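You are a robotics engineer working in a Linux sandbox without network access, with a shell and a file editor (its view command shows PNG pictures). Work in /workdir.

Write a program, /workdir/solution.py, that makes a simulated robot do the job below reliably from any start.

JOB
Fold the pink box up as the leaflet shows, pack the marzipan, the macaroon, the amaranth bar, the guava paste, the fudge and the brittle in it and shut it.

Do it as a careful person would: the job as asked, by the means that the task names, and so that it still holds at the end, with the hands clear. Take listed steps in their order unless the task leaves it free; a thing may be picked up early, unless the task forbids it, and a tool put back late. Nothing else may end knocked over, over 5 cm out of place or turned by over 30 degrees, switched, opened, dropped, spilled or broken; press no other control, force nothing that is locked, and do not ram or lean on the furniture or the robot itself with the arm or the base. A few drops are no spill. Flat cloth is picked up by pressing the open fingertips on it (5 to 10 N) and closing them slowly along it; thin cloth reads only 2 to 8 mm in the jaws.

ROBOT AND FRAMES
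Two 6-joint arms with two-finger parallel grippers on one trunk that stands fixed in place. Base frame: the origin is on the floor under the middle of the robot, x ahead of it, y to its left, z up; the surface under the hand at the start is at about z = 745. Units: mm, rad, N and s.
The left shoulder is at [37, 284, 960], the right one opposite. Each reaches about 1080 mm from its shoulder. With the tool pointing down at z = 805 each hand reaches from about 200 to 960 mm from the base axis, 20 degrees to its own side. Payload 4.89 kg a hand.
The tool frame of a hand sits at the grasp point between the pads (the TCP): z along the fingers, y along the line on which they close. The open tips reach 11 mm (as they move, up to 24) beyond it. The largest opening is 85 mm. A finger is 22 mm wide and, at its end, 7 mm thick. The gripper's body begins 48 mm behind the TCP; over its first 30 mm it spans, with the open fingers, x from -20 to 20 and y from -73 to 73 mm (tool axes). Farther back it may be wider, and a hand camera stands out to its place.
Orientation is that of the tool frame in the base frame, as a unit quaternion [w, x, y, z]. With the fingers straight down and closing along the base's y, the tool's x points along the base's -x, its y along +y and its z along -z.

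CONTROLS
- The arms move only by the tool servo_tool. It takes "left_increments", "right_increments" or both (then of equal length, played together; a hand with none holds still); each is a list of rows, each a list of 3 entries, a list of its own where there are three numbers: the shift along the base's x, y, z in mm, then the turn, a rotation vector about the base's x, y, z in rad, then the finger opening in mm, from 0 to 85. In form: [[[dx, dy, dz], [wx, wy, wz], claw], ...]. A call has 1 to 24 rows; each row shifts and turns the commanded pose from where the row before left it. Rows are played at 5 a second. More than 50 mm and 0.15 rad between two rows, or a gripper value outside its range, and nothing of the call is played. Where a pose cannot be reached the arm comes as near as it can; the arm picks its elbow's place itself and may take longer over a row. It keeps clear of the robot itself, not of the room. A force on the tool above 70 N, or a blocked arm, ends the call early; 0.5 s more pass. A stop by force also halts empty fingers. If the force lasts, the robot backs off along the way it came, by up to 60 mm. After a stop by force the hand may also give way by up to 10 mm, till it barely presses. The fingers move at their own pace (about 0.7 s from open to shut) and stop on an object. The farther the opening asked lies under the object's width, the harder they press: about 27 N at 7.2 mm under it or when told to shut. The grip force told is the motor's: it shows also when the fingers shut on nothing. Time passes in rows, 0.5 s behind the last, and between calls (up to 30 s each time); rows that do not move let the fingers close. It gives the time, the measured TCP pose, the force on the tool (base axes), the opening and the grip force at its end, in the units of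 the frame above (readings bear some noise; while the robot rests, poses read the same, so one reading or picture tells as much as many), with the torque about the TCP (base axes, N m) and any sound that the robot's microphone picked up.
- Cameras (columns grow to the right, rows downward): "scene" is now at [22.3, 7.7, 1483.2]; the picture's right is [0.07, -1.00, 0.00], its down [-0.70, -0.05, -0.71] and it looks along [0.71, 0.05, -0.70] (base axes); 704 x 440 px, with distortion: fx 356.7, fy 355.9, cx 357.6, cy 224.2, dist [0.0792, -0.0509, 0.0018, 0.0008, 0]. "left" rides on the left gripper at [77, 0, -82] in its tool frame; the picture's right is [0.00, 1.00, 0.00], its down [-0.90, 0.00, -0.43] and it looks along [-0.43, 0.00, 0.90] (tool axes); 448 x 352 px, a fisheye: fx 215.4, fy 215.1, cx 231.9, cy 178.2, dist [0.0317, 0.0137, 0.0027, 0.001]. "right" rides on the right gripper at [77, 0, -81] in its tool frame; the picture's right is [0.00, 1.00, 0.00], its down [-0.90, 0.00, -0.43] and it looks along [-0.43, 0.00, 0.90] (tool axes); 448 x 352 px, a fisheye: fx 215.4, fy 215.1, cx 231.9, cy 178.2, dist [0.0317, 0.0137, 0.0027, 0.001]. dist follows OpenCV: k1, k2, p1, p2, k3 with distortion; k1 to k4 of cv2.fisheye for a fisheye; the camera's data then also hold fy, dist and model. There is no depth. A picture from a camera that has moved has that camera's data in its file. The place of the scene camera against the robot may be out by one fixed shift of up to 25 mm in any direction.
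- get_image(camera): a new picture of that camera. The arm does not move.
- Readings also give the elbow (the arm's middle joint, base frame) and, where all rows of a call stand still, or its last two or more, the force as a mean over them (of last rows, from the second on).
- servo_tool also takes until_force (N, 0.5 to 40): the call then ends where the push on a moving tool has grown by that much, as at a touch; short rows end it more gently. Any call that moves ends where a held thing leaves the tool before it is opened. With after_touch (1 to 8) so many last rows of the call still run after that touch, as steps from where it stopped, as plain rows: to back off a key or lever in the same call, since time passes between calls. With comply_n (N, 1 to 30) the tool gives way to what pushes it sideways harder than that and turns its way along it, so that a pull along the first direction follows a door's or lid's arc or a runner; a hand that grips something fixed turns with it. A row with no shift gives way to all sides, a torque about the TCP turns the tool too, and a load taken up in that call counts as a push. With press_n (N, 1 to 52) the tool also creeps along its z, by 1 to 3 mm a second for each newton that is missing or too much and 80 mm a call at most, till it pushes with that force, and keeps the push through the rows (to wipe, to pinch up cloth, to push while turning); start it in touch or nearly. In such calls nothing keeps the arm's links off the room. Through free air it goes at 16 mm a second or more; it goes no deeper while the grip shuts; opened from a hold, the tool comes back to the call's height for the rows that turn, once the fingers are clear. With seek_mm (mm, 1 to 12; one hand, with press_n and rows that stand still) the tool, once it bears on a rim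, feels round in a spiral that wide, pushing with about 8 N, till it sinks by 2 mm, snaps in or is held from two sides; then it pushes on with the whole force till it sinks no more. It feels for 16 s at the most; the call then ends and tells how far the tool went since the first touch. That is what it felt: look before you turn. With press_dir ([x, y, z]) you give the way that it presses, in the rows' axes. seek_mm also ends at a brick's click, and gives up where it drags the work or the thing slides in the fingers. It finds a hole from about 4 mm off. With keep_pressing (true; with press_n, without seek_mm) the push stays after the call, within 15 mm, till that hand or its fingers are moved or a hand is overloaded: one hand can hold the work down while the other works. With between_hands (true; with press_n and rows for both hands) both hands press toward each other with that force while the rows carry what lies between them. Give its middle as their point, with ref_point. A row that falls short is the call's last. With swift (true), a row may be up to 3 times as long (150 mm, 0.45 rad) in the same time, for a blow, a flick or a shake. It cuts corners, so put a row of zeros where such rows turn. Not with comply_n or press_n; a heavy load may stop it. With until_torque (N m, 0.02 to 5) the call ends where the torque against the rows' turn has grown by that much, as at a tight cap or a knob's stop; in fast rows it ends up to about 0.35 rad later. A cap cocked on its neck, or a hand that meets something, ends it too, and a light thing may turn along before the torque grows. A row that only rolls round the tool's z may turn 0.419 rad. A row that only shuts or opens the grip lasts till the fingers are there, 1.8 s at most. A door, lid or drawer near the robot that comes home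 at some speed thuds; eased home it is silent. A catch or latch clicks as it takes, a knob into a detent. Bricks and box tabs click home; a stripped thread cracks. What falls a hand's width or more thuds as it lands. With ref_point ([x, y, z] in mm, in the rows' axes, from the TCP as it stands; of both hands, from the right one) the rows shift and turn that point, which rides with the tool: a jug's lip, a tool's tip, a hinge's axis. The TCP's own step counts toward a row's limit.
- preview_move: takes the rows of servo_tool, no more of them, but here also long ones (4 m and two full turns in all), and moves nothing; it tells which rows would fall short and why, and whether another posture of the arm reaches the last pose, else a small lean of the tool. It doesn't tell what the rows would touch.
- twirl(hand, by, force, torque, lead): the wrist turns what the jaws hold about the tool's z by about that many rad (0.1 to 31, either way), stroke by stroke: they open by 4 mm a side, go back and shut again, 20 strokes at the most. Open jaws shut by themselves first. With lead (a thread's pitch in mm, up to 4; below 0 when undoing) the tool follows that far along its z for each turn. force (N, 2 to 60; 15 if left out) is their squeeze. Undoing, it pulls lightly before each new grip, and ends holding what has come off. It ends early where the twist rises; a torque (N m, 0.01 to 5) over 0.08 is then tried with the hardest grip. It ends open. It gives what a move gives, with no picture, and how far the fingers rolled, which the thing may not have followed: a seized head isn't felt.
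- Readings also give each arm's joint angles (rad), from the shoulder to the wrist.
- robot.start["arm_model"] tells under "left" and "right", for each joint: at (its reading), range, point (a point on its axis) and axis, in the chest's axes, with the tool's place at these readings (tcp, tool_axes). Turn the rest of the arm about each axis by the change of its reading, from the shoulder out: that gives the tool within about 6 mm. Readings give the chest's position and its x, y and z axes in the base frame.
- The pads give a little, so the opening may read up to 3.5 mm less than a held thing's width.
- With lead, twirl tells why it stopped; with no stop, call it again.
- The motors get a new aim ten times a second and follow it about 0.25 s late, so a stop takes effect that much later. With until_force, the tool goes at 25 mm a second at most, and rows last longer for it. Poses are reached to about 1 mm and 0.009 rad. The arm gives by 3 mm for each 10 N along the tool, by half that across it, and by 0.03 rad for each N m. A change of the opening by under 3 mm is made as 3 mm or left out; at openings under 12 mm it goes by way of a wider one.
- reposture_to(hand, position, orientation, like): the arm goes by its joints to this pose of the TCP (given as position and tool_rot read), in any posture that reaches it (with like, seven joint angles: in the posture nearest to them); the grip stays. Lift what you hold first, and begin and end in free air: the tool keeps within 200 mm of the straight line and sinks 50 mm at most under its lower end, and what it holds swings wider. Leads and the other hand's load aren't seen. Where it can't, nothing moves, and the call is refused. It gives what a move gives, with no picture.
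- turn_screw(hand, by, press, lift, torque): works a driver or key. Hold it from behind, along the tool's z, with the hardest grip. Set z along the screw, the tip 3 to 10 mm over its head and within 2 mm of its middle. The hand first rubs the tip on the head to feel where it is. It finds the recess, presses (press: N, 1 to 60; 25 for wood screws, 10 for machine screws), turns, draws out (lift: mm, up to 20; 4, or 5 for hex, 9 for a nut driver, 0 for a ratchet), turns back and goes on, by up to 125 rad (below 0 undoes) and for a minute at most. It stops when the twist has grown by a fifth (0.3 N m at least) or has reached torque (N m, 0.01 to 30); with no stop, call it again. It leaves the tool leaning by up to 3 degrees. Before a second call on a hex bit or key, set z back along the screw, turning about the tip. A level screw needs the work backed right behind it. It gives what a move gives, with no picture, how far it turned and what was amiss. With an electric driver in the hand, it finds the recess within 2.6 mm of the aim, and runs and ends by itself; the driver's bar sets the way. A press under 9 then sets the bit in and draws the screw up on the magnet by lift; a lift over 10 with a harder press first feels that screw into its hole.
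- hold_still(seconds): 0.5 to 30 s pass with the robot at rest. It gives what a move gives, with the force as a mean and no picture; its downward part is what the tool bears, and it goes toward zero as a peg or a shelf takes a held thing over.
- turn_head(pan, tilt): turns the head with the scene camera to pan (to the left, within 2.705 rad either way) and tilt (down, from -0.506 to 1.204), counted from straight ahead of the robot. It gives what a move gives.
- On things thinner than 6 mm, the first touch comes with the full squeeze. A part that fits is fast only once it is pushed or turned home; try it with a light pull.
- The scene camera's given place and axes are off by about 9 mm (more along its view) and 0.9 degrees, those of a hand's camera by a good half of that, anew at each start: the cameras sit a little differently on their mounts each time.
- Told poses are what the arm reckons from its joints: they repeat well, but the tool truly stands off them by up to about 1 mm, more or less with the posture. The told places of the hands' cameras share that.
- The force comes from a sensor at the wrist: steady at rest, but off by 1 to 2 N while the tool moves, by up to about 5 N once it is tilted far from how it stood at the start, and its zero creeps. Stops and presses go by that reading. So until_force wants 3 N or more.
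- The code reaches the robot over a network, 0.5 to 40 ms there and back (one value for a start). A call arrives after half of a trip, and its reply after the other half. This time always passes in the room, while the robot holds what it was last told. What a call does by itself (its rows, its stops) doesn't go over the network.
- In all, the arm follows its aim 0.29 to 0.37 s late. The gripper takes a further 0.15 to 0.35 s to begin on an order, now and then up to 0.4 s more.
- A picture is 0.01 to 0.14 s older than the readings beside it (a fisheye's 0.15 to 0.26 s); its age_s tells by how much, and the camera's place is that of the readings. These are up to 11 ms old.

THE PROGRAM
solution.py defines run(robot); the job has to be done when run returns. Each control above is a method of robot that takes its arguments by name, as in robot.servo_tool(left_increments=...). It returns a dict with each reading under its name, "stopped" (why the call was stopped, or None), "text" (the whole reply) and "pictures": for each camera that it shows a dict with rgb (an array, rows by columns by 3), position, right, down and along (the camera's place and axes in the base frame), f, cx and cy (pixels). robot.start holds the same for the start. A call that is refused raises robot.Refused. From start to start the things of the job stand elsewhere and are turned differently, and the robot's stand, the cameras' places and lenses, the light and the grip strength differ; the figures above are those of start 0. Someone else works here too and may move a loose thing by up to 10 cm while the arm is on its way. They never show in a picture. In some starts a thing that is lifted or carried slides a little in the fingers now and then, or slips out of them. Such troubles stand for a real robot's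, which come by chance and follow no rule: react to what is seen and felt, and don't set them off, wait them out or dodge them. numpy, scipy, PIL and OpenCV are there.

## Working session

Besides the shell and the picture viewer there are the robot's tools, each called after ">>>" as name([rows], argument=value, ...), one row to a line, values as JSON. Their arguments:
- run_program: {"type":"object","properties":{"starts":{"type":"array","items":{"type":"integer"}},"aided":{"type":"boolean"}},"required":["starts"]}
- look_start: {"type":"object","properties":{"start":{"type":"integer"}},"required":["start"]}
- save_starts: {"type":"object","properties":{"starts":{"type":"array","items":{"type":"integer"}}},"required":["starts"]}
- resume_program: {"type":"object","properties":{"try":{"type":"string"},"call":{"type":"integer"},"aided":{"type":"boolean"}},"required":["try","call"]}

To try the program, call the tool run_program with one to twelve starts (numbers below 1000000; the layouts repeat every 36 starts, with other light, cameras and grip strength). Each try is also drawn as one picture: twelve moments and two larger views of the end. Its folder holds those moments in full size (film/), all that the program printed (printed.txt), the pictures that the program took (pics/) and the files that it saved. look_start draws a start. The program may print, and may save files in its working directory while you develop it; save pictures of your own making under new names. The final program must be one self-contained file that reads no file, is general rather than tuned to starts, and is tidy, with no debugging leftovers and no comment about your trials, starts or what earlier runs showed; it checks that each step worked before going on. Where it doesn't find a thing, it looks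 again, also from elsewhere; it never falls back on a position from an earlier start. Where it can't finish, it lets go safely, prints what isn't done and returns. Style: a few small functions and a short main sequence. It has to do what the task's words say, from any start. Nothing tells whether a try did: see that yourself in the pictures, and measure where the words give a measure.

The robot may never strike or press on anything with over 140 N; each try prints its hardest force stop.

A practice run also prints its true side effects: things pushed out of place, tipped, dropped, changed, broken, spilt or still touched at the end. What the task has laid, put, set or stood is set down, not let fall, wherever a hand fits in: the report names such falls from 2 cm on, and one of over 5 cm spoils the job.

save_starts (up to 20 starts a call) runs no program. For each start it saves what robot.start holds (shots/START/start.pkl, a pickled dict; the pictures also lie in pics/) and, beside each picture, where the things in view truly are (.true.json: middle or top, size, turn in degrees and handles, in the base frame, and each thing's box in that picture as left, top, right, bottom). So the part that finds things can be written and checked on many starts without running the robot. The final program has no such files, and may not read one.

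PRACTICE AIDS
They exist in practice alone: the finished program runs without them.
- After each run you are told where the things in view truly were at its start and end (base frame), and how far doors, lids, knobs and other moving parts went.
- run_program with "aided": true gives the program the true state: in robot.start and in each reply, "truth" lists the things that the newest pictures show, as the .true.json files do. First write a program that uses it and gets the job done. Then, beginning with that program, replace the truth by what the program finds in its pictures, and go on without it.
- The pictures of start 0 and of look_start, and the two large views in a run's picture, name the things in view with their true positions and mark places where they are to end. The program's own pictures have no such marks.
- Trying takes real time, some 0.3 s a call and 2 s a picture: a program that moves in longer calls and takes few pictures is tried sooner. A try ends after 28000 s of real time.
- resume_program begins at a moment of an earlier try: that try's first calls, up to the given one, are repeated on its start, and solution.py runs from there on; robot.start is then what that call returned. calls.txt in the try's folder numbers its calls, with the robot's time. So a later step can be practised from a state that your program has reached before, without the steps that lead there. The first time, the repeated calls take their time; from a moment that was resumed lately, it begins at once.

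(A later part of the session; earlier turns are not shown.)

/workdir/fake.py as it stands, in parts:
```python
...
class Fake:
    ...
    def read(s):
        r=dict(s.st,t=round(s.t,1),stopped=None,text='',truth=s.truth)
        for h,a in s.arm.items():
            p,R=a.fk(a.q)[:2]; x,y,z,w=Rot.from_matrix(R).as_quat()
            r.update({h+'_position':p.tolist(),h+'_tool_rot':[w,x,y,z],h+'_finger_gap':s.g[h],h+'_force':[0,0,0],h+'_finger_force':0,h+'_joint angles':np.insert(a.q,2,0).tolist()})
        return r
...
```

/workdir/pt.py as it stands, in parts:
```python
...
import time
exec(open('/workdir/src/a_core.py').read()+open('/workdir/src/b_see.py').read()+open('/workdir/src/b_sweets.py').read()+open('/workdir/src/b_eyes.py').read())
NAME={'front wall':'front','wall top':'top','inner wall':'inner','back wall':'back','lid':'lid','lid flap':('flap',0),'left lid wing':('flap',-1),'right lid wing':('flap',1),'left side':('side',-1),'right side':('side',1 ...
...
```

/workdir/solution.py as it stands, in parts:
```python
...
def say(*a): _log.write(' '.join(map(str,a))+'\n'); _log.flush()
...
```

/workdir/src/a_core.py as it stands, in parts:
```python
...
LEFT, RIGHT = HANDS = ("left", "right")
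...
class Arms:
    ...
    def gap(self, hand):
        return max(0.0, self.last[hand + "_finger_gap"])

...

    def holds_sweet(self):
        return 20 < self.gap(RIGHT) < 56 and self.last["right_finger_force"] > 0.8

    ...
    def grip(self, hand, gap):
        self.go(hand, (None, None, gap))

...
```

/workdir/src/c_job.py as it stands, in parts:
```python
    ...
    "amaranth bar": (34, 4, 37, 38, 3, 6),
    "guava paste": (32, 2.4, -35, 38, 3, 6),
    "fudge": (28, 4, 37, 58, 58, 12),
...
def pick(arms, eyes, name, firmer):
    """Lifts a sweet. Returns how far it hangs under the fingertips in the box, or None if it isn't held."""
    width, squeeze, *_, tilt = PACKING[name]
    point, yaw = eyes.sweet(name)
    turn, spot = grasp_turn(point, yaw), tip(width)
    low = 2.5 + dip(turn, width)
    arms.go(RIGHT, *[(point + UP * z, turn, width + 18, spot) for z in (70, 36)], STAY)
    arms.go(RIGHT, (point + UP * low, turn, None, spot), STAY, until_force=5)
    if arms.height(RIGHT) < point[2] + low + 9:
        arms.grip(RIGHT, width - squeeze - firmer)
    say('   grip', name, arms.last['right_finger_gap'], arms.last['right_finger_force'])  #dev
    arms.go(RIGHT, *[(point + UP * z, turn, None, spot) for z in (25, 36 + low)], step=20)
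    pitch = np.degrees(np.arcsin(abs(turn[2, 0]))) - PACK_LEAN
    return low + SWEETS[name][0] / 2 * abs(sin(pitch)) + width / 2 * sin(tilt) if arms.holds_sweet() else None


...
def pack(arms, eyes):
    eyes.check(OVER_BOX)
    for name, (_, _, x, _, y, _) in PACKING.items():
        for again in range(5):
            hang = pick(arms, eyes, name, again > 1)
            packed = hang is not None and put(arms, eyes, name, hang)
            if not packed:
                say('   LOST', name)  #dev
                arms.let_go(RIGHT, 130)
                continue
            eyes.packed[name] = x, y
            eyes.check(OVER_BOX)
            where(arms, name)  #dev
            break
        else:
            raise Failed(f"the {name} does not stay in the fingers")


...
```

>>> run_program(starts=[51,49,38,67], aided=true)

```text
start 51: the program ran to its end; ended at 121 s after 93 calls; force stops 0; side effects: none; picture: runs/031_start51/film.png
truly, at the start (base frame, mm): pink box middle [778.0, 322.0, 746.0], turned -18.0 degrees; marzipan middle [713.0, -18.0, 762.0], turned -66.0 degrees; pink box inside top [778.0, 324.0, 748.0], turned -18.0 degrees; macaroon middle [646.0, -42.0, 764.0], turned -73.0 degrees; amaranth bar middle [740.0, -91.0, 763.0], turned -64.0 degrees; guava paste middle [672.0, -116.0, 763.0], turned -66.0 degrees; fudge middle [766.0, -165.0, 763.0], turned -73.0 degrees; brittle middle [699.0, -189.0, 762.0], turned -64.0 degrees; pink box left front ear middle [629.0, 242.0, 746.0], turned to -0.0 degrees (shut 90.0, open 0.0); pink box left side middle [667.0, 359.0, 746.0], turned to 0.0 degrees (shut 90.0, open 0.0); pink box front wall middle [740.0, 206.0, 746.0], turned to -0.0 degrees (shut 90.0, open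 0.0); pink box wall top middle [731.0, 179.0, 746.0], turned to -0.0 degrees (shut 90.0, open 0.0); pink box inner wall middle [722.0, 153.0, 746.0], turned to 0.0 degrees (shut 90.0, open 0.0); pink box left back ear middle [705.0, 474.0, 746.0], turned to 0.0 degrees (shut 90.0, open 0.0); pink box back wall middle [816.0, 438.0, 746.0], turned to -0.0 degrees (shut 90.0, open 0.0); sweets board middle [706.0, -103.0, 749.0], turned -160.0 degrees
truly, at the end (base frame, mm): pink box middle [778.0, 322.0, 746.0], turned -18.0 degrees; marzipan middle [713.0, -18.0, 762.0], turned -66.0 degrees; pink box inside top [778.0, 324.0, 748.0], turned -18.0 degrees; macaroon middle [646.0, -42.0, 764.0], turned -73.0 degrees; amaranth bar middle [740.0, -91.0, 763.0], turned -64.0 degrees; guava paste middle [680.0, -132.0, 763.0], turned -68.0 degrees; fudge middle [766.0, -165.0, 763.0], turned -73.0 degrees; brittle middle [699.0, -189.0, 762.0], turned -64.0 degrees; sweets board middle [706.0, -103.0, 749.0], turned -160.0 degrees; pink box left front ear middle [629.0, 242.0, 746.0], turned to -0.0 degrees (shut 90.0, open 0.0); pink box left side middle [667.0, 359.0, 746.0], turned to 0.0 degrees (shut 90.0, open 0.0); pink box front wall middle [740.0, 206.0, 746.0], turned to -0.0 degrees (shut 90.0, open 0.0); pink box wall top middle [731.0, 179.0, 746.0], turned to -0.0 degrees (shut 90.0, open 0.0); pink box inner wall middle [722.0, 153.0, 746.0], turned to 0.0 degrees (shut 90.0, open 0.0); pink box left back ear middle [705.0, 474.0, 746.0], turned to 0.0 degrees (shut 90.0, open 0.0); pink box back wall middle [816.0, 438.0, 746.0], turned to -0.0 degrees (shut 90.0, open 0.0)
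truly, parts that move: pink box left front ear turns from 90 (shut) to 0 (open) degrees: -0 at the start, -0 to -0 on the way, -0 at the end; pink box left side turns from 90 (shut) to 0 (open) degrees: 0 at the start, 0 to 0 on the way, 0 at the end; pink box front wall turns from 90 (shut) to 0 (open) degrees: -0 at the start, -0 to -0 on the way, -0 at the end; pink box wall top turns from 90 (shut) to 0 (open) degrees: -0 at the start, -0 to -0 on the way, -0 at the end; pink box inner wall turns from 90 (shut) to 0 (open) degrees: 0 at the start, 0 to 0 on the way, 0 at the end; pink box left back ear turns from 90 (shut) to 0 (open) degrees: 0 at the start, 0 to 0 on the way, 0 at the end; pink box back wall turns from 90 (shut) to 0 (open) degrees: -0 at the start, -0 to -0 on the way, -0 at the end

start 49: the program ran to its end; ended at 119 s after 93 calls; force stops 0; side effects: none; picture: runs/031_start49/film.png
truly, at the start (base frame, mm): pink box middle [774.0, 250.0, 746.0], turned 1.0 degrees; marzipan middle [775.0, -104.0, 762.0], turned 1.0 degrees; pink box inside top [774.0, 252.0, 748.0], turned 1.0 degrees; macaroon middle [771.0, -176.0, 764.0], turned -6.0 degrees; amaranth bar middle [853.0, -108.0, 763.0], turned 3.0 degrees; guava paste middle [849.0, -180.0, 763.0], turned 1.0 degrees; fudge middle [931.0, -112.0, 763.0], turned -6.0 degrees; brittle middle [927.0, -184.0, 762.0], turned 3.0 degrees; pink box left side middle [657.0, 247.0, 746.0], turned to 0.0 degrees (shut 90.0, open 0.0); pink box left front ear middle [661.0, 125.0, 746.0], turned to -0.0 degrees (shut 90.0, open 0.0); pink box left back ear middle [654.0, 368.0, 746.0], turned to 0.0 degrees (shut 90.0, open 0.0); pink box front wall middle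 [777.0, 128.0, 746.0], turned to -0.0 degrees (shut 90.0, open 0.0); pink box wall top middle [778.0, 100.0, 746.0], turned to -0.0 degrees (shut 90.0, open 0.0); pink box back wall middle [771.0, 372.0, 746.0], turned to -0.0 degrees (shut 90.0, open 0.0); pink box inner wall middle [779.0, 72.0, 746.0], turned to -0.0 degrees (shut 90.0, open 0.0); pink box right side middle [891.0, 253.0, 746.0], turned to 0.0 degrees (shut 90.0, open 0.0)
truly, at the end (base frame, mm): pink box middle [774.0, 250.0, 746.0], turned 1.0 degrees; marzipan middle [775.0, -104.0, 762.0], turned 1.0 degrees; pink box inside top [774.0, 252.0, 748.0], turned 1.0 degrees; macaroon middle [771.0, -176.0, 764.0], turned -6.0 degrees; amaranth bar middle [853.0, -108.0, 763.0], turned 3.0 degrees; guava paste middle [834.0, -183.0, 763.0], turned -2.0 degrees; fudge middle [931.0, -112.0, 763.0], turned -6.0 degrees; brittle middle [927.0, -184.0, 762.0], turned 3.0 degrees; sweets board middle [851.0, -144.0, 749.0], turned -93.0 degrees; pink box left side middle [657.0, 247.0, 746.0], turned to 0.0 degrees (shut 90.0, open 0.0); pink box left front ear middle [661.0, 125.0, 746.0], turned to -0.0 degrees (shut 90.0, open 0.0); teal t-shirt middle [976.0, -362.0, 781.0], its own corners (two of the hem, then the upper outer ends) [[981.0, -441.0, 750.0], [972.0, -369.0, 750.0], [1074.0, -313.0, 750.0], [899.0, -417.0, 750.0]], the middle of its top edge [999.0, -278.0, 754.0], 21% lying open; pink box left back ear middle [654.0, 368.0, 746.0], turned to 0.0 degrees (shut 90.0, open 0.0); pink box front wall middle [777.0, 128.0, 746.0], turned to -0.0 degrees (shut 90.0, open 0.0); washing tray middle [985.0, -365.0, 775.0], turned 0.0 degrees; pink box wall top middle [778.0, 100.0, 746.0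], turned to -0.0 degrees (shut 90.0, open 0.0)
truly, parts that move: pink box left side turns from 90 (shut) to 0 (open) degrees: 0 at the start, 0 to 0 on the way, 0 at the end; pink box left front ear turns from 90 (shut) to 0 (open) degrees: -0 at the start, -0 to -0 on the way, -0 at the end; pink box left back ear turns from 90 (shut) to 0 (open) degrees: 0 at the start, 0 to 0 on the way, 0 at the end; pink box front wall turns from 90 (shut) to 0 (open) degrees: -0 at the start, -0 to -0 on the way, -0 at the end; pink box wall top turns from 90 (shut) to 0 (open) degrees: -0 at the start, -0 to -0 on the way, -0 at the end; pink box back wall turns from 90 (shut) to 0 (open) degrees: -0 at the start, -0 to -0 on the way, -0 at the end; pink box inner wall turns from 90 (shut) to 0 (open) degrees: -0 at the start, -0 to -0 on the way, -0 at the end; pink box right side turns from 90 (shut) to 0 (open) degrees: 0 at the start, 0 to 0 on the way, 0 at the end

start 38: the program ran to its end; ended at 110 s after 93 calls; force stops 0; side effects: none; picture: runs/031_start38/film.png
truly, at the start (base frame, mm): pink box middle [844.0, 224.0, 746.0], turned 16.0 degrees; marzipan middle [870.0, -107.0, 762.0], turned -111.0 degrees; pink box inside top [844.0, 225.0, 748.0], turned 16.0 degrees; macaroon middle [805.0, -76.0, 764.0], turned -118.0 degrees; amaranth bar middle [837.0, -177.0, 763.0], turned -109.0 degrees; guava paste middle [771.0, -147.0, 763.0], turned -111.0 degrees; fudge middle [803.0, -248.0, 763.0], turned -118.0 degrees; brittle middle [738.0, -217.0, 762.0], turned -109.0 degrees; pink box left back ear middle [699.0, 308.0, 746.0], turned to 0.0 degrees (shut 90.0, open 0.0); sweets board middle [804.0, -162.0, 749.0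], turned 155.0 degrees; pink box left side middle [732.0, 191.0, 746.0], turned to 0.0 degrees (shut 90.0, open 0.0); pink box left lid wing middle [675.0, 426.0, 746.0], turned to 0.0 degrees (shut 90.0, open 0.0); pink box back wall middle [810.0, 341.0, 746.0], turned to -0.0 degrees (shut 90.0, open 0.0); pink box left front ear middle [766.0, 74.0, 746.0], turned to -0.0 degrees (shut 90.0, open 0.0); pink box lid middle [778.0, 452.0, 746.0], turned to -0.0 degrees (shut 90.0, open 0.0)
truly, at the end (base frame, mm): pink box middle [844.0, 224.0, 746.0], turned 16.0 degrees; marzipan middle [870.0, -107.0, 762.0], turned -111.0 degrees; pink box inside top [844.0, 225.0, 748.0], turned 16.0 degrees; macaroon middle [805.0, -76.0, 764.0], turned -118.0 degrees; amaranth bar middle [837.0, -177.0, 763.0], turned -109.0 degrees; guava paste middle [768.0, -158.0, 763.0], turned -114.0 degrees; fudge middle [803.0, -248.0, 763.0], turned -118.0 degrees; brittle middle [738.0, -217.0, 762.0], turned -109.0 degrees; sweets board middle [804.0, -162.0, 749.0], turned 155.0 degrees; pink box left front ear middle [766.0, 74.0, 746.0], turned to -0.0 degrees (shut 90.0, open 0.0); pink box inner wall middle [893.0, 52.0, 746.0], turned to 0.0 degrees (shut 90.0, open 0.0); pink box wall top middle [886.0, 79.0, 746.0], turned to -0.0 degrees (shut 90.0, open 0.0); pink box front wall middle [878.0, 107.0, 746.0], turned to -0.0 degrees (shut 90.0, open 0.0); pink box left back ear middle [699.0, 308.0, 746.0], turned to 0.0 degrees (shut 90.0, open 0.0); pink box left side middle [732.0, 191.0, 746.0], turned to 0.0 degrees (shut 90.0, open 0.0); pink box left lid wing middle [675.0, 426.0, 746.0], turned to 0.0 degrees (shut 90.0, open 0.0)
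truly, parts that move: pink box left back ear turns from 90 (shut) to 0 (open) degrees: 0 at the start, 0 to 0 on the way, 0 at the end; pink box left side turns from 90 (shut) to 0 (open) degrees: 0 at the start, 0 to 0 on the way, 0 at the end; pink box left lid wing turns from 90 (shut) to 0 (open) degrees: 0 at the start, 0 to 0 on the way, 0 at the end; pink box back wall turns from 90 (shut) to 0 (open) degrees: -0 at the start, -0 to -0 on the way, -0 at the end; pink box left front ear turns from 90 (shut) to 0 (open) degrees: -0 at the start, -0 to -0 on the way, -0 at the end; pink box lid turns from 90 (shut) to 0 (open) degrees: -0 at the start, -0 to -0 on the way, -0 at the end; pink box inner wall turns from 90 (shut) to 0 (open) degrees: 0 at the start, 0 to 0 on the way, 0 at the end; pink box wall top turns from 90 (shut) to 0 (open) degrees: -0 at the start, -0 to -0 on the way, -0 at the end

start 67: the program ran to its end; ended at 112 s after 94 calls; force stops 0; side effects: none; picture: runs/031_start67/film.png
truly, at the start (base frame, mm): pink box middle [744.0, 196.0, 746.0], turned 28.0 degrees; marzipan middle [868.0, -207.0, 762.0], turned 1.0 degrees; pink box inside top [743.0, 198.0, 748.0], turned 28.0 degrees; macaroon middle [864.0, -279.0, 764.0], turned -6.0 degrees; amaranth bar middle [946.0, -212.0, 763.0], turned 3.0 degrees; guava paste middle [942.0, -284.0, 763.0], turned 1.0 degrees; fudge middle [1024.0, -217.0, 763.0], turned -6.0 degrees; brittle middle [1020.0, -289.0, 762.0], turned 3.0 degrees; pink box left back ear middle [584.0, 249.0, 746.0], turned to 0.0 degrees (shut 90.0, open 0.0); pink box left side middle [641.0, 141.0, 746.0], turned to 0.0 degrees (shut 90.0, open 0.0); pink box back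 wall middle [687.0, 304.0, 746.0], turned to -0.0 degrees (shut 90.0, open 0.0); pink box left lid wing middle [536.0, 360.0, 746.0], turned to 0.0 degrees (shut 90.0, open 0.0); pink box left front ear middle [698.0, 33.0, 746.0], turned to -0.0 degrees (shut 90.0, open 0.0); pink box lid middle [632.0, 407.0, 746.0], turned to -0.0 degrees (shut 90.0, open 0.0); pink box front wall middle [801.0, 89.0, 746.0], turned to -0.0 degrees (shut 90.0, open 0.0); pink box right back ear middle [790.0, 358.0, 746.0], turned to 0.0 degrees (shut 90.0, open 0.0)
truly, at the end (base frame, mm): pink box middle [744.0, 196.0, 746.0], turned 28.0 degrees; marzipan middle [868.0, -207.0, 762.0], turned 1.0 degrees; pink box inside top [743.0, 198.0, 748.0], turned 28.0 degrees; macaroon middle [864.0, -279.0, 764.0], turned -6.0 degrees; amaranth bar middle [946.0, -212.0, 763.0], turned 3.0 degrees; guava paste middle [924.0, -285.0, 763.0], turned -1.0 degrees; fudge middle [1024.0, -217.0, 763.0], turned -6.0 degrees; brittle middle [1020.0, -289.0, 762.0], turned 3.0 degrees; sweets board middle [944.0, -248.0, 749.0], turned -93.0 degrees; teal t-shirt middle [976.0, -462.0, 781.0], its own corners (two of the hem, then the upper outer ends) [[981.0, -541.0, 750.0], [972.0, -469.0, 750.0], [1074.0, -413.0, 750.0], [899.0, -517.0, 750.0]], the middle of its top edge [999.0, -378.0, 754.0], 21% lying open; washing tray middle [985.0, -465.0, 775.0], turned 0.0 degrees; pink box left back ear middle [584.0, 249.0, 746.0], turned to 0.0 degrees (shut 90.0, open 0.0); pink box left side middle [641.0, 141.0, 746.0], turned to 0.0 degrees (shut 90.0, open 0.0); pink box back wall middle [687.0, 304.0, 746.0], turned to -0.0 degrees (shut 90.0, open 0.0); pink box left lid wing middle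 [536.0, 360.0, 746.0], turned to 0.0 degrees (shut 90.0, open 0.0); pink box left front ear middle [698.0, 33.0, 746.0], turned to -0.0 degrees (shut 90.0, open 0.0)
truly, parts that move: pink box left back ear turns from 90 (shut) to 0 (open) degrees: 0 at the start, 0 to 0 on the way, 0 at the end; pink box left side turns from 90 (shut) to 0 (open) degrees: 0 at the start, 0 to 0 on the way, 0 at the end; pink box back wall turns from 90 (shut) to 0 (open) degrees: -0 at the start, -0 to -0 on the way, -0 at the end; pink box left lid wing turns from 90 (shut) to 0 (open) degrees: 0 at the start, 0 to 0 on the way, 0 at the end; pink box left front ear turns from 90 (shut) to 0 (open) degrees: -0 at the start, -0 to -0 on the way, -0 at the end; pink box lid turns from 90 (shut) to 0 (open) degrees: -0 at the start, -0 to -0 on the way, -0 at the end; pink box front wall turns from 90 (shut) to 0 (open) degrees: -0 at the start, -0 to -0 on the way, -0 at the end; pink box right back ear turns from 90 (shut) to 0 (open) degrees: 0 at the start, 0 to 0 on the way, 0 at the end
```

```bash
cd /workdir; tail -n 3 runs/031*/log.txt
```

```text
==> runs/031_start38/log.txt <==
guava [-2] w32.0: 29.1/2.4^2.5 30.4/1.3 29.1/2.7 28.9/2.7^2.5 30.4/1.5 29.1/2.5 30.4/1.7^1.3 29.1/2.8 30.4/0.9 29.6/2.5^1.7 29.6/2.4 29.1/2.6 w0 31.4>31.5
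guava [-2.5] w32.0: 29.6/1.7^2.4 29.9/1.1 29.1/2.2 29.6/1.7^2.3 29.1/2.3 28.9/3.1 29.1/3.0^2.4 28.9/2.2 S29.6/0.0 29.6/0.1^0.1 29.6/0.0 29.6/0.0 w0 31.0>29.6

==> runs/031_start49/log.txt <==
guava [-2] w32.0: 28.8/3.1^3.0 30.0/1.1 30.4/1.5 28.8/3.3^2.5 29.2/2.8 29.6/2.5 29.6/2.1^2.1 28.8/3.3 29.6/2.3 29.2/3.0^2.7 29.2/2.7 S30.9/0.0 w0 31.2>31.2
guava [-2.5] w32.0: 30.0/0.1^0.0 30.0/0.1 30.0/0.1 30.0/0.1^0.0 30.0/0.0 30.0/0.0 30.0/0.1^0.0 30.0/0.1 30.0/0.0 30.0/0.1^0.0 30.0/0.1 30.0/0.1 w0 30.1>30.1

==> runs/031_start51/log.txt <==
guava [-2] w32.0: 29.7/2.5^2.4 29.2/3.1 S30.0/0.3 30.0/0.9^0.6 30.0/0.1 30.0/0.1 30.5/0.6^0.1 30.0/0.5 30.0/0.0 30.5/0.1^0.1 30.0/0.1 30.0/0.0 w0 31.9>30.0
guava [-2.5] w32.0: 29.7/1.1^1.0 29.7/0.7 30.0/1.2 30.0/0.6^0.2 30.0/0.1 30.0/0.2 29.2/0.9^0.8 29.7/0.6 30.0/1.7 30.0/0.4^0.2 30.0/0.5 29.2/0.8 w0 30.5>30.2

==> runs/031_start67/log.txt <==
guava [-2] w32.0: 29.2/2.6^1.7 30.4/1.4 29.2/2.2 S30.4/0.8^1.2 30.4/1.2 30.8/0.8 29.9/0.8^0.8 30.4/0.5 30.4/0.5 30.8/0.7^0.8 29.9/1.3 30.4/0.8 w0 31.5>31.1
guava [-2.5] w32.0: 29.7/1.1^1.1 29.9/1.1 28.3/2.5 29.7/0.8^1.5 29.7/0.9 28.3/2.9 29.7/1.5^1.2 29.7/0.8 29.9/0.5 28.3/1.7^1.9 29.9/1.2 29.9/0.5 w0 30.8>30.6
```

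```bash
cd /workdir; python - <<'EOF'
p='src/c_job.py'; s=open(p).read()
s=s.replace('"guava paste": (32, 2.4,','"guava paste": (32, 2.2,')
s=s.replace('''        arms.grip(RIGHT, width - squeeze - firmer)
    say('   grip', name, arms.last['right_finger_gap'], arms.last['right_finger_force'])  #dev
''','''        for deeper in (0, 1.5, 3):      # a soft sweet is squeezed no more than it takes
            arms.grip(RIGHT, width - squeeze - firmer - deeper)
            say('   grip', name, arms.last['right_finger_gap'], arms.last['right_finger_force'])  #dev
            if arms.holds_sweet(1):
                break
            arms.grip(RIGHT, width + 10)
''')
s=s.replace("pick(arms, eyes, name, again > 1)","pick(arms, eyes, name, again / 2)")
open(p,'w').write(s)
p='src/a_core.py'; s=open(p).read()
s=s.replace('''    def holds_sweet(self):
        return 20 < self.gap(RIGHT) < 56 and self.last["right_finger_force"] > 0.8''','''    def holds_sweet(self, newtons=0.35):
        return 20 < self.gap(RIGHT) < 56 and self.last["right_finger_force"] > newtons''')
open(p,'w').write(s)
EOF
./mk; python -c "
import ast;ast.parse(open('solution.py').read())"; python -m pyflakes solution.py 2>&1 | head
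```

```text
python3.13: No module named pyflakes
```

>>> run_program(starts=[56,45,46,37,40,43,47,50,52,53,54,55], aided=true)

```text
start 56: the program ran to its end; ended at 607 s after 335 calls; force stops 0; side effects: none; picture: runs/032_start56/film.png
truly, at the start (base frame, mm): pink box middle [846.0, 344.0, 746.0], turned -17.0 degrees; marzipan middle [651.0, -12.0, 762.0], turned 22.0 degrees; pink box inside top [846.0, 345.0, 748.0], turned -17.0 degrees; macaroon middle [673.0, -80.0, 764.0], turned 15.0 degrees; amaranth bar middle [725.0, 13.0, 763.0], turned 24.0 degrees; guava paste middle [747.0, -55.0, 763.0], turned 22.0 degrees; fudge middle [799.0, 38.0, 763.0], turned 15.0 degrees; brittle middle [821.0, -30.0, 762.0], turned 24.0 degrees; pink box left side middle [734.0, 378.0, 746.0], turned to 0.0 degrees (shut 90.0, open 0.0); pink box left back ear middle [770.0, 494.0, 746.0], turned to 0.0 degrees (shut 90.0, open 0.0); pink box left front ear middle [699.0, 261.0, 746.0], turned to -0.0 degrees (shut 90.0, open 0.0); pink box back wall middle [882.0, 460.0, 746.0], turned to -0.0 degrees (shut 90.0, open 0.0); pink box left lid wing middle [814.0, 606.0, 746.0], turned to 0.0 degrees (shut 90.0, open 0.0); sweets board middle [736.0, -21.0, 749.0], turned -72.0 degrees; pink box front wall middle [810.0, 227.0, 746.0], turned to -0.0 degrees (shut 90.0, open 0.0); pink box wall top middle [802.0, 200.0, 746.0], turned to -0.0 degrees (shut 90.0, open 0.0)
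truly, at the end (base frame, mm): pink box middle [708.0, 220.0, 746.0], turned 17.0 degrees; pink box wall top middle [735.0, 131.0, 796.0], turned to 92.7 degrees (shut 90.0, open 0.0); sweets board middle [736.0, -21.0, 749.0], turned -72.0 degrees; pink box front wall middle [736.0, 128.0, 772.0], turned to 89.4 degrees (shut 90.0, open 0.0); pink box lid flap middle [732.0, 139.0, 778.0], turned to 87.8 degrees (shut 90.0, open 0.0); pink box inner wall middle [733.0, 134.0, 772.0], turned to 86.5 degrees (shut 90.0, open 0.0); pink box lid middle [706.0, 227.0, 798.0], turned to 91.8 degrees (shut 90.0, open 0.0); pink box left lid wing middle [624.0, 199.0, 778.0], turned to 91.5 degrees (shut 90.0, open 0.0); pink box left side middle [620.0, 194.0, 772.0], turned to 89.5 degrees (shut 90.0, open 0.0); pink box right side middle [796.0, 247.0, 772.0], turned to 89.5 degrees (shut 90.0, open 0.0); pink box back wall middle [680.0, 314.0, 772.0], turned to 87.4 degrees (shut 90.0, open 0.0); teal t-shirt middle [976.0, -262.0, 781.0], its own corners (two of the hem, then the upper outer ends) [[981.0, -341.0, 750.0], [972.0, -269.0, 750.0], [1074.0, -213.0, 750.0], [899.0, -317.0, 750.0]], the middle of its top edge [999.0, -178.0, 754.0], 21% lying open; washing tray middle [985.0, -265.0, 775.0], turned 0.0 degrees; box leaflet middle [1120.0, 224.0, 878.0], turned -103.0 degrees
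truly, parts that move: pink box left side turns from 90 (shut) to 0 (open) degrees: 0 at the start, 0 to 138.2 on the way, 89.5 at the end; pink box left back ear turns from 90 (shut) to 0 (open) degrees: 0 at the start, -7.5 to 160 on the way, 85.9 at the end; pink box left front ear turns from 90 (shut) to 0 (open) degrees: -0 at the start, -7.5 to 160.8 on the way, 89.6 at the end; pink box back wall turns from 90 (shut) to 0 (open) degrees: -0 at the start, -0.1 to 87.4 on the way, 87.4 at the end; pink box left lid wing turns from 90 (shut) to 0 (open) degrees: 0 at the start, 0 to 164 on the way, 91.5 at the end; pink box front wall turns from 90 (shut) to 0 (open) degrees: -0 at the start, -0 to 91.7 on the way, 89.4 at the end; pink box wall top turns from 90 (shut) to 0 (open) degrees: -0 at the start, -0.1 to 93.5 on the way, 92.7 at the end; pink box inner wall turns from 90 (shut) to 0 (open) degrees: 0 at the start, 0 to 110.6 on the way, 86.5 at the end
The box is folded, packed and shut.

start 45: the program ran to its end; ended at 549 s after 296 calls; force stops 0; side effects: none; picture: runs/032_start45/film.png
truly, at the start (base frame, mm): pink box middle [838.0, 219.0, 746.0], turned -17.0 degrees; marzipan middle [742.0, -111.0, 762.0], turned 13.0 degrees; pink box inside top [839.0, 221.0, 748.0], turned -17.0 degrees; macaroon middle [754.0, -182.0, 764.0], turned 6.0 degrees; amaranth bar middle [819.0, -99.0, 763.0], turned 15.0 degrees; guava paste middle [831.0, -170.0, 763.0], turned 13.0 degrees; fudge middle [896.0, -86.0, 763.0], turned 6.0 degrees; brittle middle [908.0, -157.0, 762.0], turned 15.0 degrees; pink box left side middle [726.0, 253.0, 746.0], turned to 0.0 degrees (shut 90.0, open 0.0); pink box left front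 ear middle [692.0, 135.0, 746.0], turned to -0.0 degrees (shut 90.0, open 0.0); pink box left back ear middle [761.0, 369.0, 746.0], turned to 0.0 degrees (shut 90.0, open 0.0); pink box front wall middle [804.0, 103.0, 746.0], turned to -0.0 degrees (shut 90.0, open 0.0); pink box wall top middle [795.0, 75.0, 746.0], turned to -0.0 degrees (shut 90.0, open 0.0); pink box inner wall middle [788.0, 49.0, 746.0], turned to 0.0 degrees (shut 90.0, open 0.0); pink box back wall middle [873.0, 336.0, 746.0], turned to -0.0 degrees (shut 90.0, open 0.0); pink box left lid wing middle [805.0, 481.0, 746.0], turned to 0.0 degrees (shut 90.0, open 0.0)
truly, at the end (base frame, mm): pink box middle [753.0, 175.0, 746.0], turned 22.0 degrees; pink box wall top middle [789.0, 89.0, 796.0], turned to 94.8 degrees (shut 90.0, open 0.0); pink box front wall middle [790.0, 85.0, 772.0], turned to 89.5 degrees (shut 90.0, open 0.0); pink box lid flap middle [786.0, 96.0, 779.0], turned to 87.9 degrees (shut 90.0, open 0.0); pink box inner wall middle [787.0, 92.0, 771.0], turned to 84.4 degrees (shut 90.0, open 0.0); sweets board middle [825.0, -134.0, 749.0], turned -81.0 degrees; pink box lid middle [751.0, 182.0, 798.0], turned to 91.6 degrees (shut 90.0, open 0.0); pink box left lid wing middle [673.0, 146.0, 778.0], turned to 93.6 degrees (shut 90.0, open 0.0); pink box left side middle [669.0, 140.0, 772.0], turned to 90.0 degrees (shut 90.0, open 0.0); pink box right side middle [838.0, 210.0, 772.0], turned to 89.8 degrees (shut 90.0, open 0.0); pink box back wall middle [716.0, 265.0, 772.0], turned to 87.4 degrees (shut 90.0, open 0.0); box leaflet middle [1139.0, 184.0, 878.0], turned -89.0 degrees; teal t-shirt middle [1026.0, -362.0, 781.0], its own corners (two of the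 hem, then the upper outer ends) [[1031.0, -441.0, 750.0], [1022.0, -369.0, 750.0], [1124.0, -313.0, 750.0], [949.0, -417.0, 750.0]], the middle of its top edge [1049.0, -278.0, 754.0], 21% lying open; washing tray middle [1035.0, -365.0, 775.0], turned 0.0 degrees
truly, parts that move: pink box left side turns from 90 (shut) to 0 (open) degrees: 0 at the start, 0 to 138.4 on the way, 90 at the end; pink box left front ear turns from 90 (shut) to 0 (open) degrees: -0 at the start, -7.9 to 159 on the way, 89.6 at the end; pink box left back ear turns from 90 (shut) to 0 (open) degrees: 0 at the start, -7.9 to 159.8 on the way, 85.3 at the end; pink box front wall turns from 90 (shut) to 0 (open) degrees: -0 at the start, -0 to 91.4 on the way, 89.5 at the end; pink box wall top turns from 90 (shut) to 0 (open) degrees: -0 at the start, -0.1 to 96.4 on the way, 94.8 at the end; pink box inner wall turns from 90 (shut) to 0 (open) degrees: 0 at the start, 0 to 109.2 on the way, 84.4 at the end; pink box back wall turns from 90 (shut) to 0 (open) degrees: -0 at the start, -0.1 to 87.4 on the way, 87.4 at the end; pink box left lid wing turns from 90 (shut) to 0 (open) degrees: 0 at the start, 0 to 164.3 on the way, 93.6 at the end
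The box is folded, packed and shut.

start 46: the program ran to its end; ended at 609 s after 327 calls; force stops 0; side effects: none; picture: runs/032_start46/film.png
truly, at the start (base frame, mm): pink box middle [782.0, 226.0, 746.0], turned -12.0 degrees; marzipan middle [922.0, -164.0, 762.0], turned -174.0 degrees; pink box inside top [782.0, 227.0, 748.0], turned -12.0 degrees; macaroon middle [920.0, -92.0, 764.0], turned 179.0 degrees; amaranth bar middle [845.0, -167.0, 763.0], turned -172.0 degrees; guava paste middle [842.0, -95.0, 763.0], turned -174.0 degrees; fudge middle [767.0, -170.0, 763.0], turned 179.0 degrees; brittle middle [764.0, -98.0, 762.0], turned -172.0 degrees; pink box left side middle [668.0, 250.0, 746.0], turned to 0.0 degrees (shut 90.0, open 0.0); pink box left front ear middle [642.0, 130.0, 746.0], turned to -0.0 degrees (shut 90.0, open 0.0); pink box left back ear middle [693.0, 369.0, 746.0], turned to 0.0 degrees (shut 90.0, open 0.0); pink box front wall middle [756.0, 107.0, 746.0], turned to -0.0 degrees (shut 90.0, open 0.0); pink box wall top middle [750.0, 79.0, 746.0], turned to -0.0 degrees (shut 90.0, open 0.0); pink box inner wall middle [745.0, 52.0, 746.0], turned to 0.0 degrees (shut 90.0, open 0.0); sweets board middle [843.0, -131.0, 749.0], turned 92.0 degrees; pink box back wall middle [807.0, 345.0, 746.0], turned to -0.0 degrees (shut 90.0, open 0.0)
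truly, at the end (base frame, mm): pink box middle [706.0, 175.0, 746.0], turned 18.0 degrees; pink box wall top middle [735.0, 85.0, 796.0], turned to 92.3 degrees (shut 90.0, open 0.0); pink box front wall middle [736.0, 82.0, 772.0], turned to 89.4 degrees (shut 90.0, open 0.0); pink box lid flap middle [732.0, 93.0, 780.0], turned to 88.0 degrees (shut 90.0, open 0.0); pink box inner wall middle [734.0, 89.0, 772.0], turned to 86.8 degrees (shut 90.0, open 0.0); sweets board middle [843.0, -131.0, 749.0], turned 92.0 degrees; pink box lid middle [704.0, 181.0, 798.0], turned to 91.4 degrees (shut 90.0, open 0.0); pink box left lid wing middle [624.0, 152.0, 779.0], turned to 93.4 degrees (shut 90.0, open 0.0); pink box left side middle [619.0, 147.0, 772.0], turned to 89.5 degrees (shut 90.0, open 0.0); pink box right side middle [794.0, 203.0, 772.0], turned to 89.5 degrees (shut 90.0, open 0.0); pink box back wall middle [677.0, 268.0, 772.0], turned to 87.4 degrees (shut 90.0, open 0.0); teal t-shirt middle [976.0, -362.0, 781.0], its own corners (two of the hem, then the upper outer ends) [[981.0, -441.0, 750.0], [972.0, -369.0, 750.0], [1074.0, -313.0, 750.0], [899.0, -417.0, 750.0]], the middle of its top edge [999.0, -278.0, 754.0], 21% lying open; box leaflet middle [1157.0, 129.0, 878.0], turned -89.0 degrees; washing tray middle [985.0, -365.0, 775.0], turned 0.0 degrees
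truly, parts that move: pink box left side turns from 90 (shut) to 0 (open) degrees: 0 at the start, 0 to 137.4 on the way, 89.5 at the end; pink box left front ear turns from 90 (shut) to 0 (open) degrees: -0 at the start, -5.9 to 159.4 on the way, 89.6 at the end; pink box left back ear turns from 90 (shut) to 0 (open) degrees: 0 at the start, -5.9 to 160.2 on the way, 84.6 at the end; pink box front wall turns from 90 (shut) to 0 (open) degrees: -0 at the start, -0 to 91.4 on the way, 89.4 at the end; pink box wall top turns from 90 (shut) to 0 (open) degrees: -0 at the start, -0.1 to 97.4 on the way, 92.3 at the end; pink box inner wall turns from 90 (shut) to 0 (open) degrees: 0 at the start, 0 to 108.8 on the way, 86.8 at the end; pink box back wall turns from 90 (shut) to 0 (open) degrees: -0 at the start, -0.2 to 87.4 on the way, 87.4 at the end; pink box right side turns from 90 (shut) to 0 (open) degrees: 0 at the start, 0 to 136.6 on the way, 89.5 at the end
The box is folded, packed and shut.

start 37: the program ran to its end; ended at 634 s after 332 calls; force stops 0; side effects: none; picture: runs/032_start37/film.png
truly, at the start (base frame, mm): pink box middle [820.0, 251.0, 746.0], turned 11.0 degrees; marzipan middle [823.0, -180.0, 762.0], turned 164.0 degrees; pink box inside top [820.0, 253.0, 748.0], turned 11.0 degrees; macaroon middle [848.0, -113.0, 764.0], turned 157.0 degrees; amaranth bar middle [750.0, -154.0, 763.0], turned 166.0 degrees; guava paste middle [774.0, -86.0, 763.0], turned 164.0 degrees; fudge middle [676.0, -127.0, 763.0], turned 157.0 degrees; brittle middle [701.0, -60.0, 762.0], turned 166.0 degrees; pink box left back ear middle [682.0, 348.0, 746.0], turned to 0.0 degrees (shut 90.0, open 0.0); pink box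 left side middle [706.0, 229.0, 746.0], turned to 0.0 degrees (shut 90.0, open 0.0); pink box left lid wing middle [669.0, 468.0, 746.0], turned to 0.0 degrees (shut 90.0, open 0.0); pink box back wall middle [796.0, 371.0, 746.0], turned to -0.0 degrees (shut 90.0, open 0.0); pink box lid middle [774.0, 485.0, 746.0], turned to 0.0 degrees (shut 90.0, open 0.0); pink box left front ear middle [729.0, 108.0, 746.0], turned to -0.0 degrees (shut 90.0, open 0.0); pink box front wall middle [844.0, 132.0, 746.0], turned to -0.0 degrees (shut 90.0, open 0.0); pink box right back ear middle [911.0, 393.0, 746.0], turned to 0.0 degrees (shut 90.0, open 0.0)
truly, at the end (base frame, mm): pink box middle [705.0, 174.0, 746.0], turned 17.0 degrees; pink box wall top middle [732.0, 85.0, 796.0], turned to 91.7 degrees (shut 90.0, open 0.0); pink box front wall middle [733.0, 81.0, 772.0], turned to 89.4 degrees (shut 90.0, open 0.0); pink box lid flap middle [730.0, 92.0, 780.0], turned to 88.1 degrees (shut 90.0, open 0.0); pink box inner wall middle [731.0, 88.0, 772.0], turned to 87.5 degrees (shut 90.0, open 0.0); sweets board middle [762.0, -120.0, 749.0], turned 70.0 degrees; pink box lid middle [703.0, 181.0, 798.0], turned to 91.4 degrees (shut 90.0, open 0.0); pink box left lid wing middle [623.0, 152.0, 779.0], turned to 96.6 degrees (shut 90.0, open 0.0); pink box left side middle [617.0, 147.0, 772.0], turned to 89.4 degrees (shut 90.0, open 0.0); pink box right side middle [793.0, 201.0, 772.0], turned to 89.4 degrees (shut 90.0, open 0.0); pink box back wall middle [676.0, 267.0, 772.0], turned to 87.4 degrees (shut 90.0, open 0.0); teal t-shirt middle [976.0, -362.0, 781.0], its own corners (two of the hem, then the upper outer ends) [[981.0, -441.0, 750.0],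 [972.0, -369.0, 750.0], [1074.0, -313.0, 750.0], [899.0, -417.0, 750.0]], the middle of its top edge [999.0, -278.0, 754.0], 21% lying open; box leaflet middle [1100.0, 239.0, 878.0], turned -96.0 degrees
truly, parts that move: pink box left back ear turns from 90 (shut) to 0 (open) degrees: 0 at the start, -7.1 to 161.8 on the way, 88.9 at the end; pink box left side turns from 90 (shut) to 0 (open) degrees: 0 at the start, -0.1 to 138 on the way, 89.4 at the end; pink box left lid wing turns from 90 (shut) to 0 (open) degrees: 0 at the start, 0 to 169.4 on the way, 96.6 at the end; pink box back wall turns from 90 (shut) to 0 (open) degrees: -0 at the start, -3.1 to 87.4 on the way, 87.4 at the end; pink box lid turns from 90 (shut) to 0 (open) degrees: 0 at the start, -0.7 to 91.6 on the way, 91.4 at the end; pink box left front ear turns from 90 (shut) to 0 (open) degrees: -0 at the start, -7.1 to 159.3 on the way, 89.6 at the end; pink box front wall turns from 90 (shut) to 0 (open) degrees: -0 at the start, -0.1 to 91.7 on the way, 89.4 at the end; pink box right back ear turns from 90 (shut) to 0 (open) degrees: 0 at the start, -7.2 to 161.1 on the way, 87.3 at the end
The box is folded, packed and shut.

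start 40: the program ran to its end; ended at 489 s after 266 calls; force stops 0; side effects: none; picture: runs/032_start40/film.png
truly, at the start (base frame, mm): pink box middle [794.0, 209.0, 746.0], turned -13.0 degrees; marzipan middle [719.0, -69.0, 762.0], turned -6.0 degrees; pink box inside top [795.0, 211.0, 748.0], turned -13.0 degrees; macaroon middle [707.0, -140.0, 764.0], turned -13.0 degrees; amaranth bar middle [796.0, -82.0, 763.0], turned -4.0 degrees; guava paste middle [783.0, -153.0, 763.0], turned -6.0 degrees; fudge middle [873.0, -96.0, 763.0], turned -13.0 degrees; brittle middle [860.0, -167.0, 762.0], turned -4.0 degrees; pink box left side middle [681.0, 235.0, 746.0], turned to 0.0 degrees (shut 90.0, open 0.0); pink box left front ear middle [653.0, 116.0, 746.0], turned to -0.0 degrees (shut 90.0, open 0.0); pink box left back ear middle [708.0, 353.0, 746.0], turned to 0.0 degrees (shut 90.0, open 0.0); sweets board middle [790.0, -118.0, 749.0], turned -100.0 degrees; pink box front wall middle [767.0, 91.0, 746.0], turned to -0.0 degrees (shut 90.0, open 0.0); pink box wall top middle [761.0, 63.0, 746.0], turned to -0.0 degrees (shut 90.0, open 0.0); pink box back wall middle [821.0, 328.0, 746.0], turned to -0.0 degrees (shut 90.0, open 0.0); pink box inner wall middle [755.0, 36.0, 746.0], turned to 0.0 degrees (shut 90.0, open 0.0)
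truly, at the end (base frame, mm): pink box middle [706.0, 168.0, 746.0], turned 18.0 degrees; marzipan middle [719.0, -69.0, 762.0], turned -6.0 degrees; pink box inside top [706.0, 170.0, 748.0], turned 18.0 degrees; macaroon middle [707.0, -140.0, 764.0], turned -13.0 degrees; amaranth bar middle [796.0, -82.0, 763.0], turned -4.0 degrees; guava paste middle [783.0, -153.0, 763.0], turned -6.0 degrees; fudge middle [873.0, -96.0, 763.0], turned -13.0 degrees; brittle middle [860.0, -167.0, 762.0], turned -4.0 degrees; pink box lid flap middle [617.0, 445.0, 884.0], turned to 80.1 degrees (shut 90.0, open 0.0); sweets board middle [790.0, -118.0, 749.0], turned -100.0 degrees; pink box wall top middle [735.0, 79.0, 797.0], turned to 88.7 degrees (shut 90.0, open 0.0); pink box front wall middle [736.0, 76.0, 772.0], turned to 89.4 degrees (shut 90.0, open 0.0); pink box inner wall middle [734.0, 83.0, 772.0], turned to 90.4 degrees (shut 90.0, open 0.0); pink box lid middle [639.0, 376.0, 818.0], turned to -0.6 degrees (shut 90.0, open 0.0); pink box left lid wing middle [559.0, 343.0, 837.0], turned to 93.7 degrees (shut 90.0, open 0.0); pink box right lid wing middle [722.0, 396.0, 837.0], turned to 95.0 degrees (shut 90.0, open 0.0)
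truly, parts that move: pink box left side turns from 90 (shut) to 0 (open) degrees: 0 at the start, 0 to 138.6 on the way, 89.2 at the end; pink box left front ear turns from 90 (shut) to 0 (open) degrees: -0 at the start, -8.3 to 160 on the way, 89.6 at the end; pink box left back ear turns from 90 (shut) to 0 (open) degrees: 0 at the start, -8.3 to 159.8 on the way, 86.1 at the end; pink box front wall turns from 90 (shut) to 0 (open) degrees: -0 at the start, -0 to 91.7 on the way, 89.4 at the end; pink box wall top turns from 90 (shut) to 0 (open) degrees: -0 at the start, -0.2 to 91.8 on the way, 88.7 at the end; pink box back wall turns from 90 (shut) to 0 (open) degrees: -0 at the start, -0.1 to 30.9 on the way, 30.9 at the end; pink box inner wall turns from 90 (shut) to 0 (open) degrees: 0 at the start, 0 to 121.3 on the way, 90.4 at the end; pink box right back ear turns from 90 (shut) to 0 (open) degrees: 0 at the start, -4.1 to 162.1 on the way, 86.9 at the end
Not done (the marzipan is not to be seen): packing the sweets, shutting the lid

start 43: the program ran to its end; ended at 649 s after 364 calls; force stops 0; side effects: none; picture: runs/032_start43/film.png
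truly, at the start (base frame, mm): pink box middle [824.0, 221.0, 746.0], turned -17.0 degrees; marzipan middle [804.0, -101.0, 762.0], turned -1.0 degrees; pink box inside top [824.0, 223.0, 748.0], turned -17.0 degrees; macaroon middle [798.0, -172.0, 764.0], turned -8.0 degrees; amaranth bar middle [882.0, -107.0, 763.0], turned 1.0 degrees; guava paste middle [876.0, -179.0, 763.0], turned -1.0 degrees; fudge middle [960.0, -114.0, 763.0], turned -8.0 degrees; brittle middle [954.0, -185.0, 762.0], turned 1.0 degrees; pink box left front ear middle [677.0, 137.0, 746.0], turned to -0.0 degrees (shut 90.0, open 0.0); pink box left side middle [712.0, 254.0, 746.0], turned to 0.0 degrees (shut 90.0, open 0.0); pink box wall top middle [781.0, 77.0, 746.0], turned to -0.0 degrees (shut 90.0, open 0.0); pink box front wall middle [789.0, 104.0, 746.0], turned to -0.0 degrees (shut 90.0, open 0.0); pink box inner wall middle [773.0, 50.0, 746.0], turned to 0.0 degrees (shut 90.0, open 0.0); pink box left back ear middle [747.0, 370.0, 746.0], turned to 0.0 degrees (shut 90.0, open 0.0); sweets board middle [879.0, -143.0, 749.0], turned -95.0 degrees
truly, at the end (base frame, mm): pink box inside top [709.0, 178.0, 748.0], turned 17.0 degrees; pink box wall top middle [738.0, 87.0, 796.0], turned to 91.0 degrees (shut 90.0, open 0.0); pink box front wall middle [739.0, 84.0, 772.0], turned to 89.4 degrees (shut 90.0, open 0.0); pink box inner wall middle [737.0, 91.0, 772.0], turned to 88.2 degrees (shut 90.0, open 0.0); pink box lid middle [708.0, 181.0, 793.0], turned to 91.7 degrees (shut 90.0, open 0.0); sweets board middle [879.0, -143.0, 749.0], turned -95.0 degrees; pink box left lid wing middle [627.0, 152.0, 774.0], turned to 92.7 degrees (shut 90.0, open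 0.0); pink box left side middle [622.0, 149.0, 772.0], turned to 89.4 degrees (shut 90.0, open 0.0); pink box right side middle [797.0, 204.0, 772.0], turned to 89.4 degrees (shut 90.0, open 0.0); pink box back wall middle [681.0, 268.0, 772.0], turned to 90.3 degrees (shut 90.0, open 0.0); teal t-shirt middle [976.0, -362.0, 781.0], its own corners (two of the hem, then the upper outer ends) [[981.0, -441.0, 750.0], [972.0, -369.0, 750.0], [1074.0, -313.0, 750.0], [899.0, -417.0, 750.0]], the middle of its top edge [999.0, -278.0, 754.0], 21% lying open; box leaflet middle [1129.0, 199.0, 878.0], turned -100.0 degrees; washing tray middle [985.0, -365.0, 775.0], turned 0.0 degrees
truly, parts that move: pink box left front ear turns from 90 (shut) to 0 (open) degrees: -0 at the start, -5.1 to 160.3 on the way, 89.6 at the end; pink box left side turns from 90 (shut) to 0 (open) degrees: 0 at the start, 0 to 137 on the way, 89.4 at the end; pink box wall top turns from 90 (shut) to 0 (open) degrees: -0 at the start, -0.2 to 94.2 on the way, 91 at the end; pink box front wall turns from 90 (shut) to 0 (open) degrees: -0 at the start, -0 to 91.6 on the way, 89.4 at the end; pink box inner wall turns from 90 (shut) to 0 (open) degrees: 0 at the start, 0 to 120.6 on the way, 88.2 at the end; pink box left back ear turns from 90 (shut) to 0 (open) degrees: 0 at the start, -5.1 to 158.8 on the way, 86.2 at the end; pink box back wall turns from 90 (shut) to 0 (open) degrees: -0 at the start, -0.5 to 90.3 on the way, 90.3 at the end; pink box lid turns from 90 (shut) to 0 (open) degrees: 0 at the start, -0.7 to 91.7 on the way, 91.7 at the end
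The box is folded, packed and shut.

start 47: the program ran to its end; ended at 581 s after 306 calls; force stops 0; side effects: none; picture: runs/032_start47/film.png
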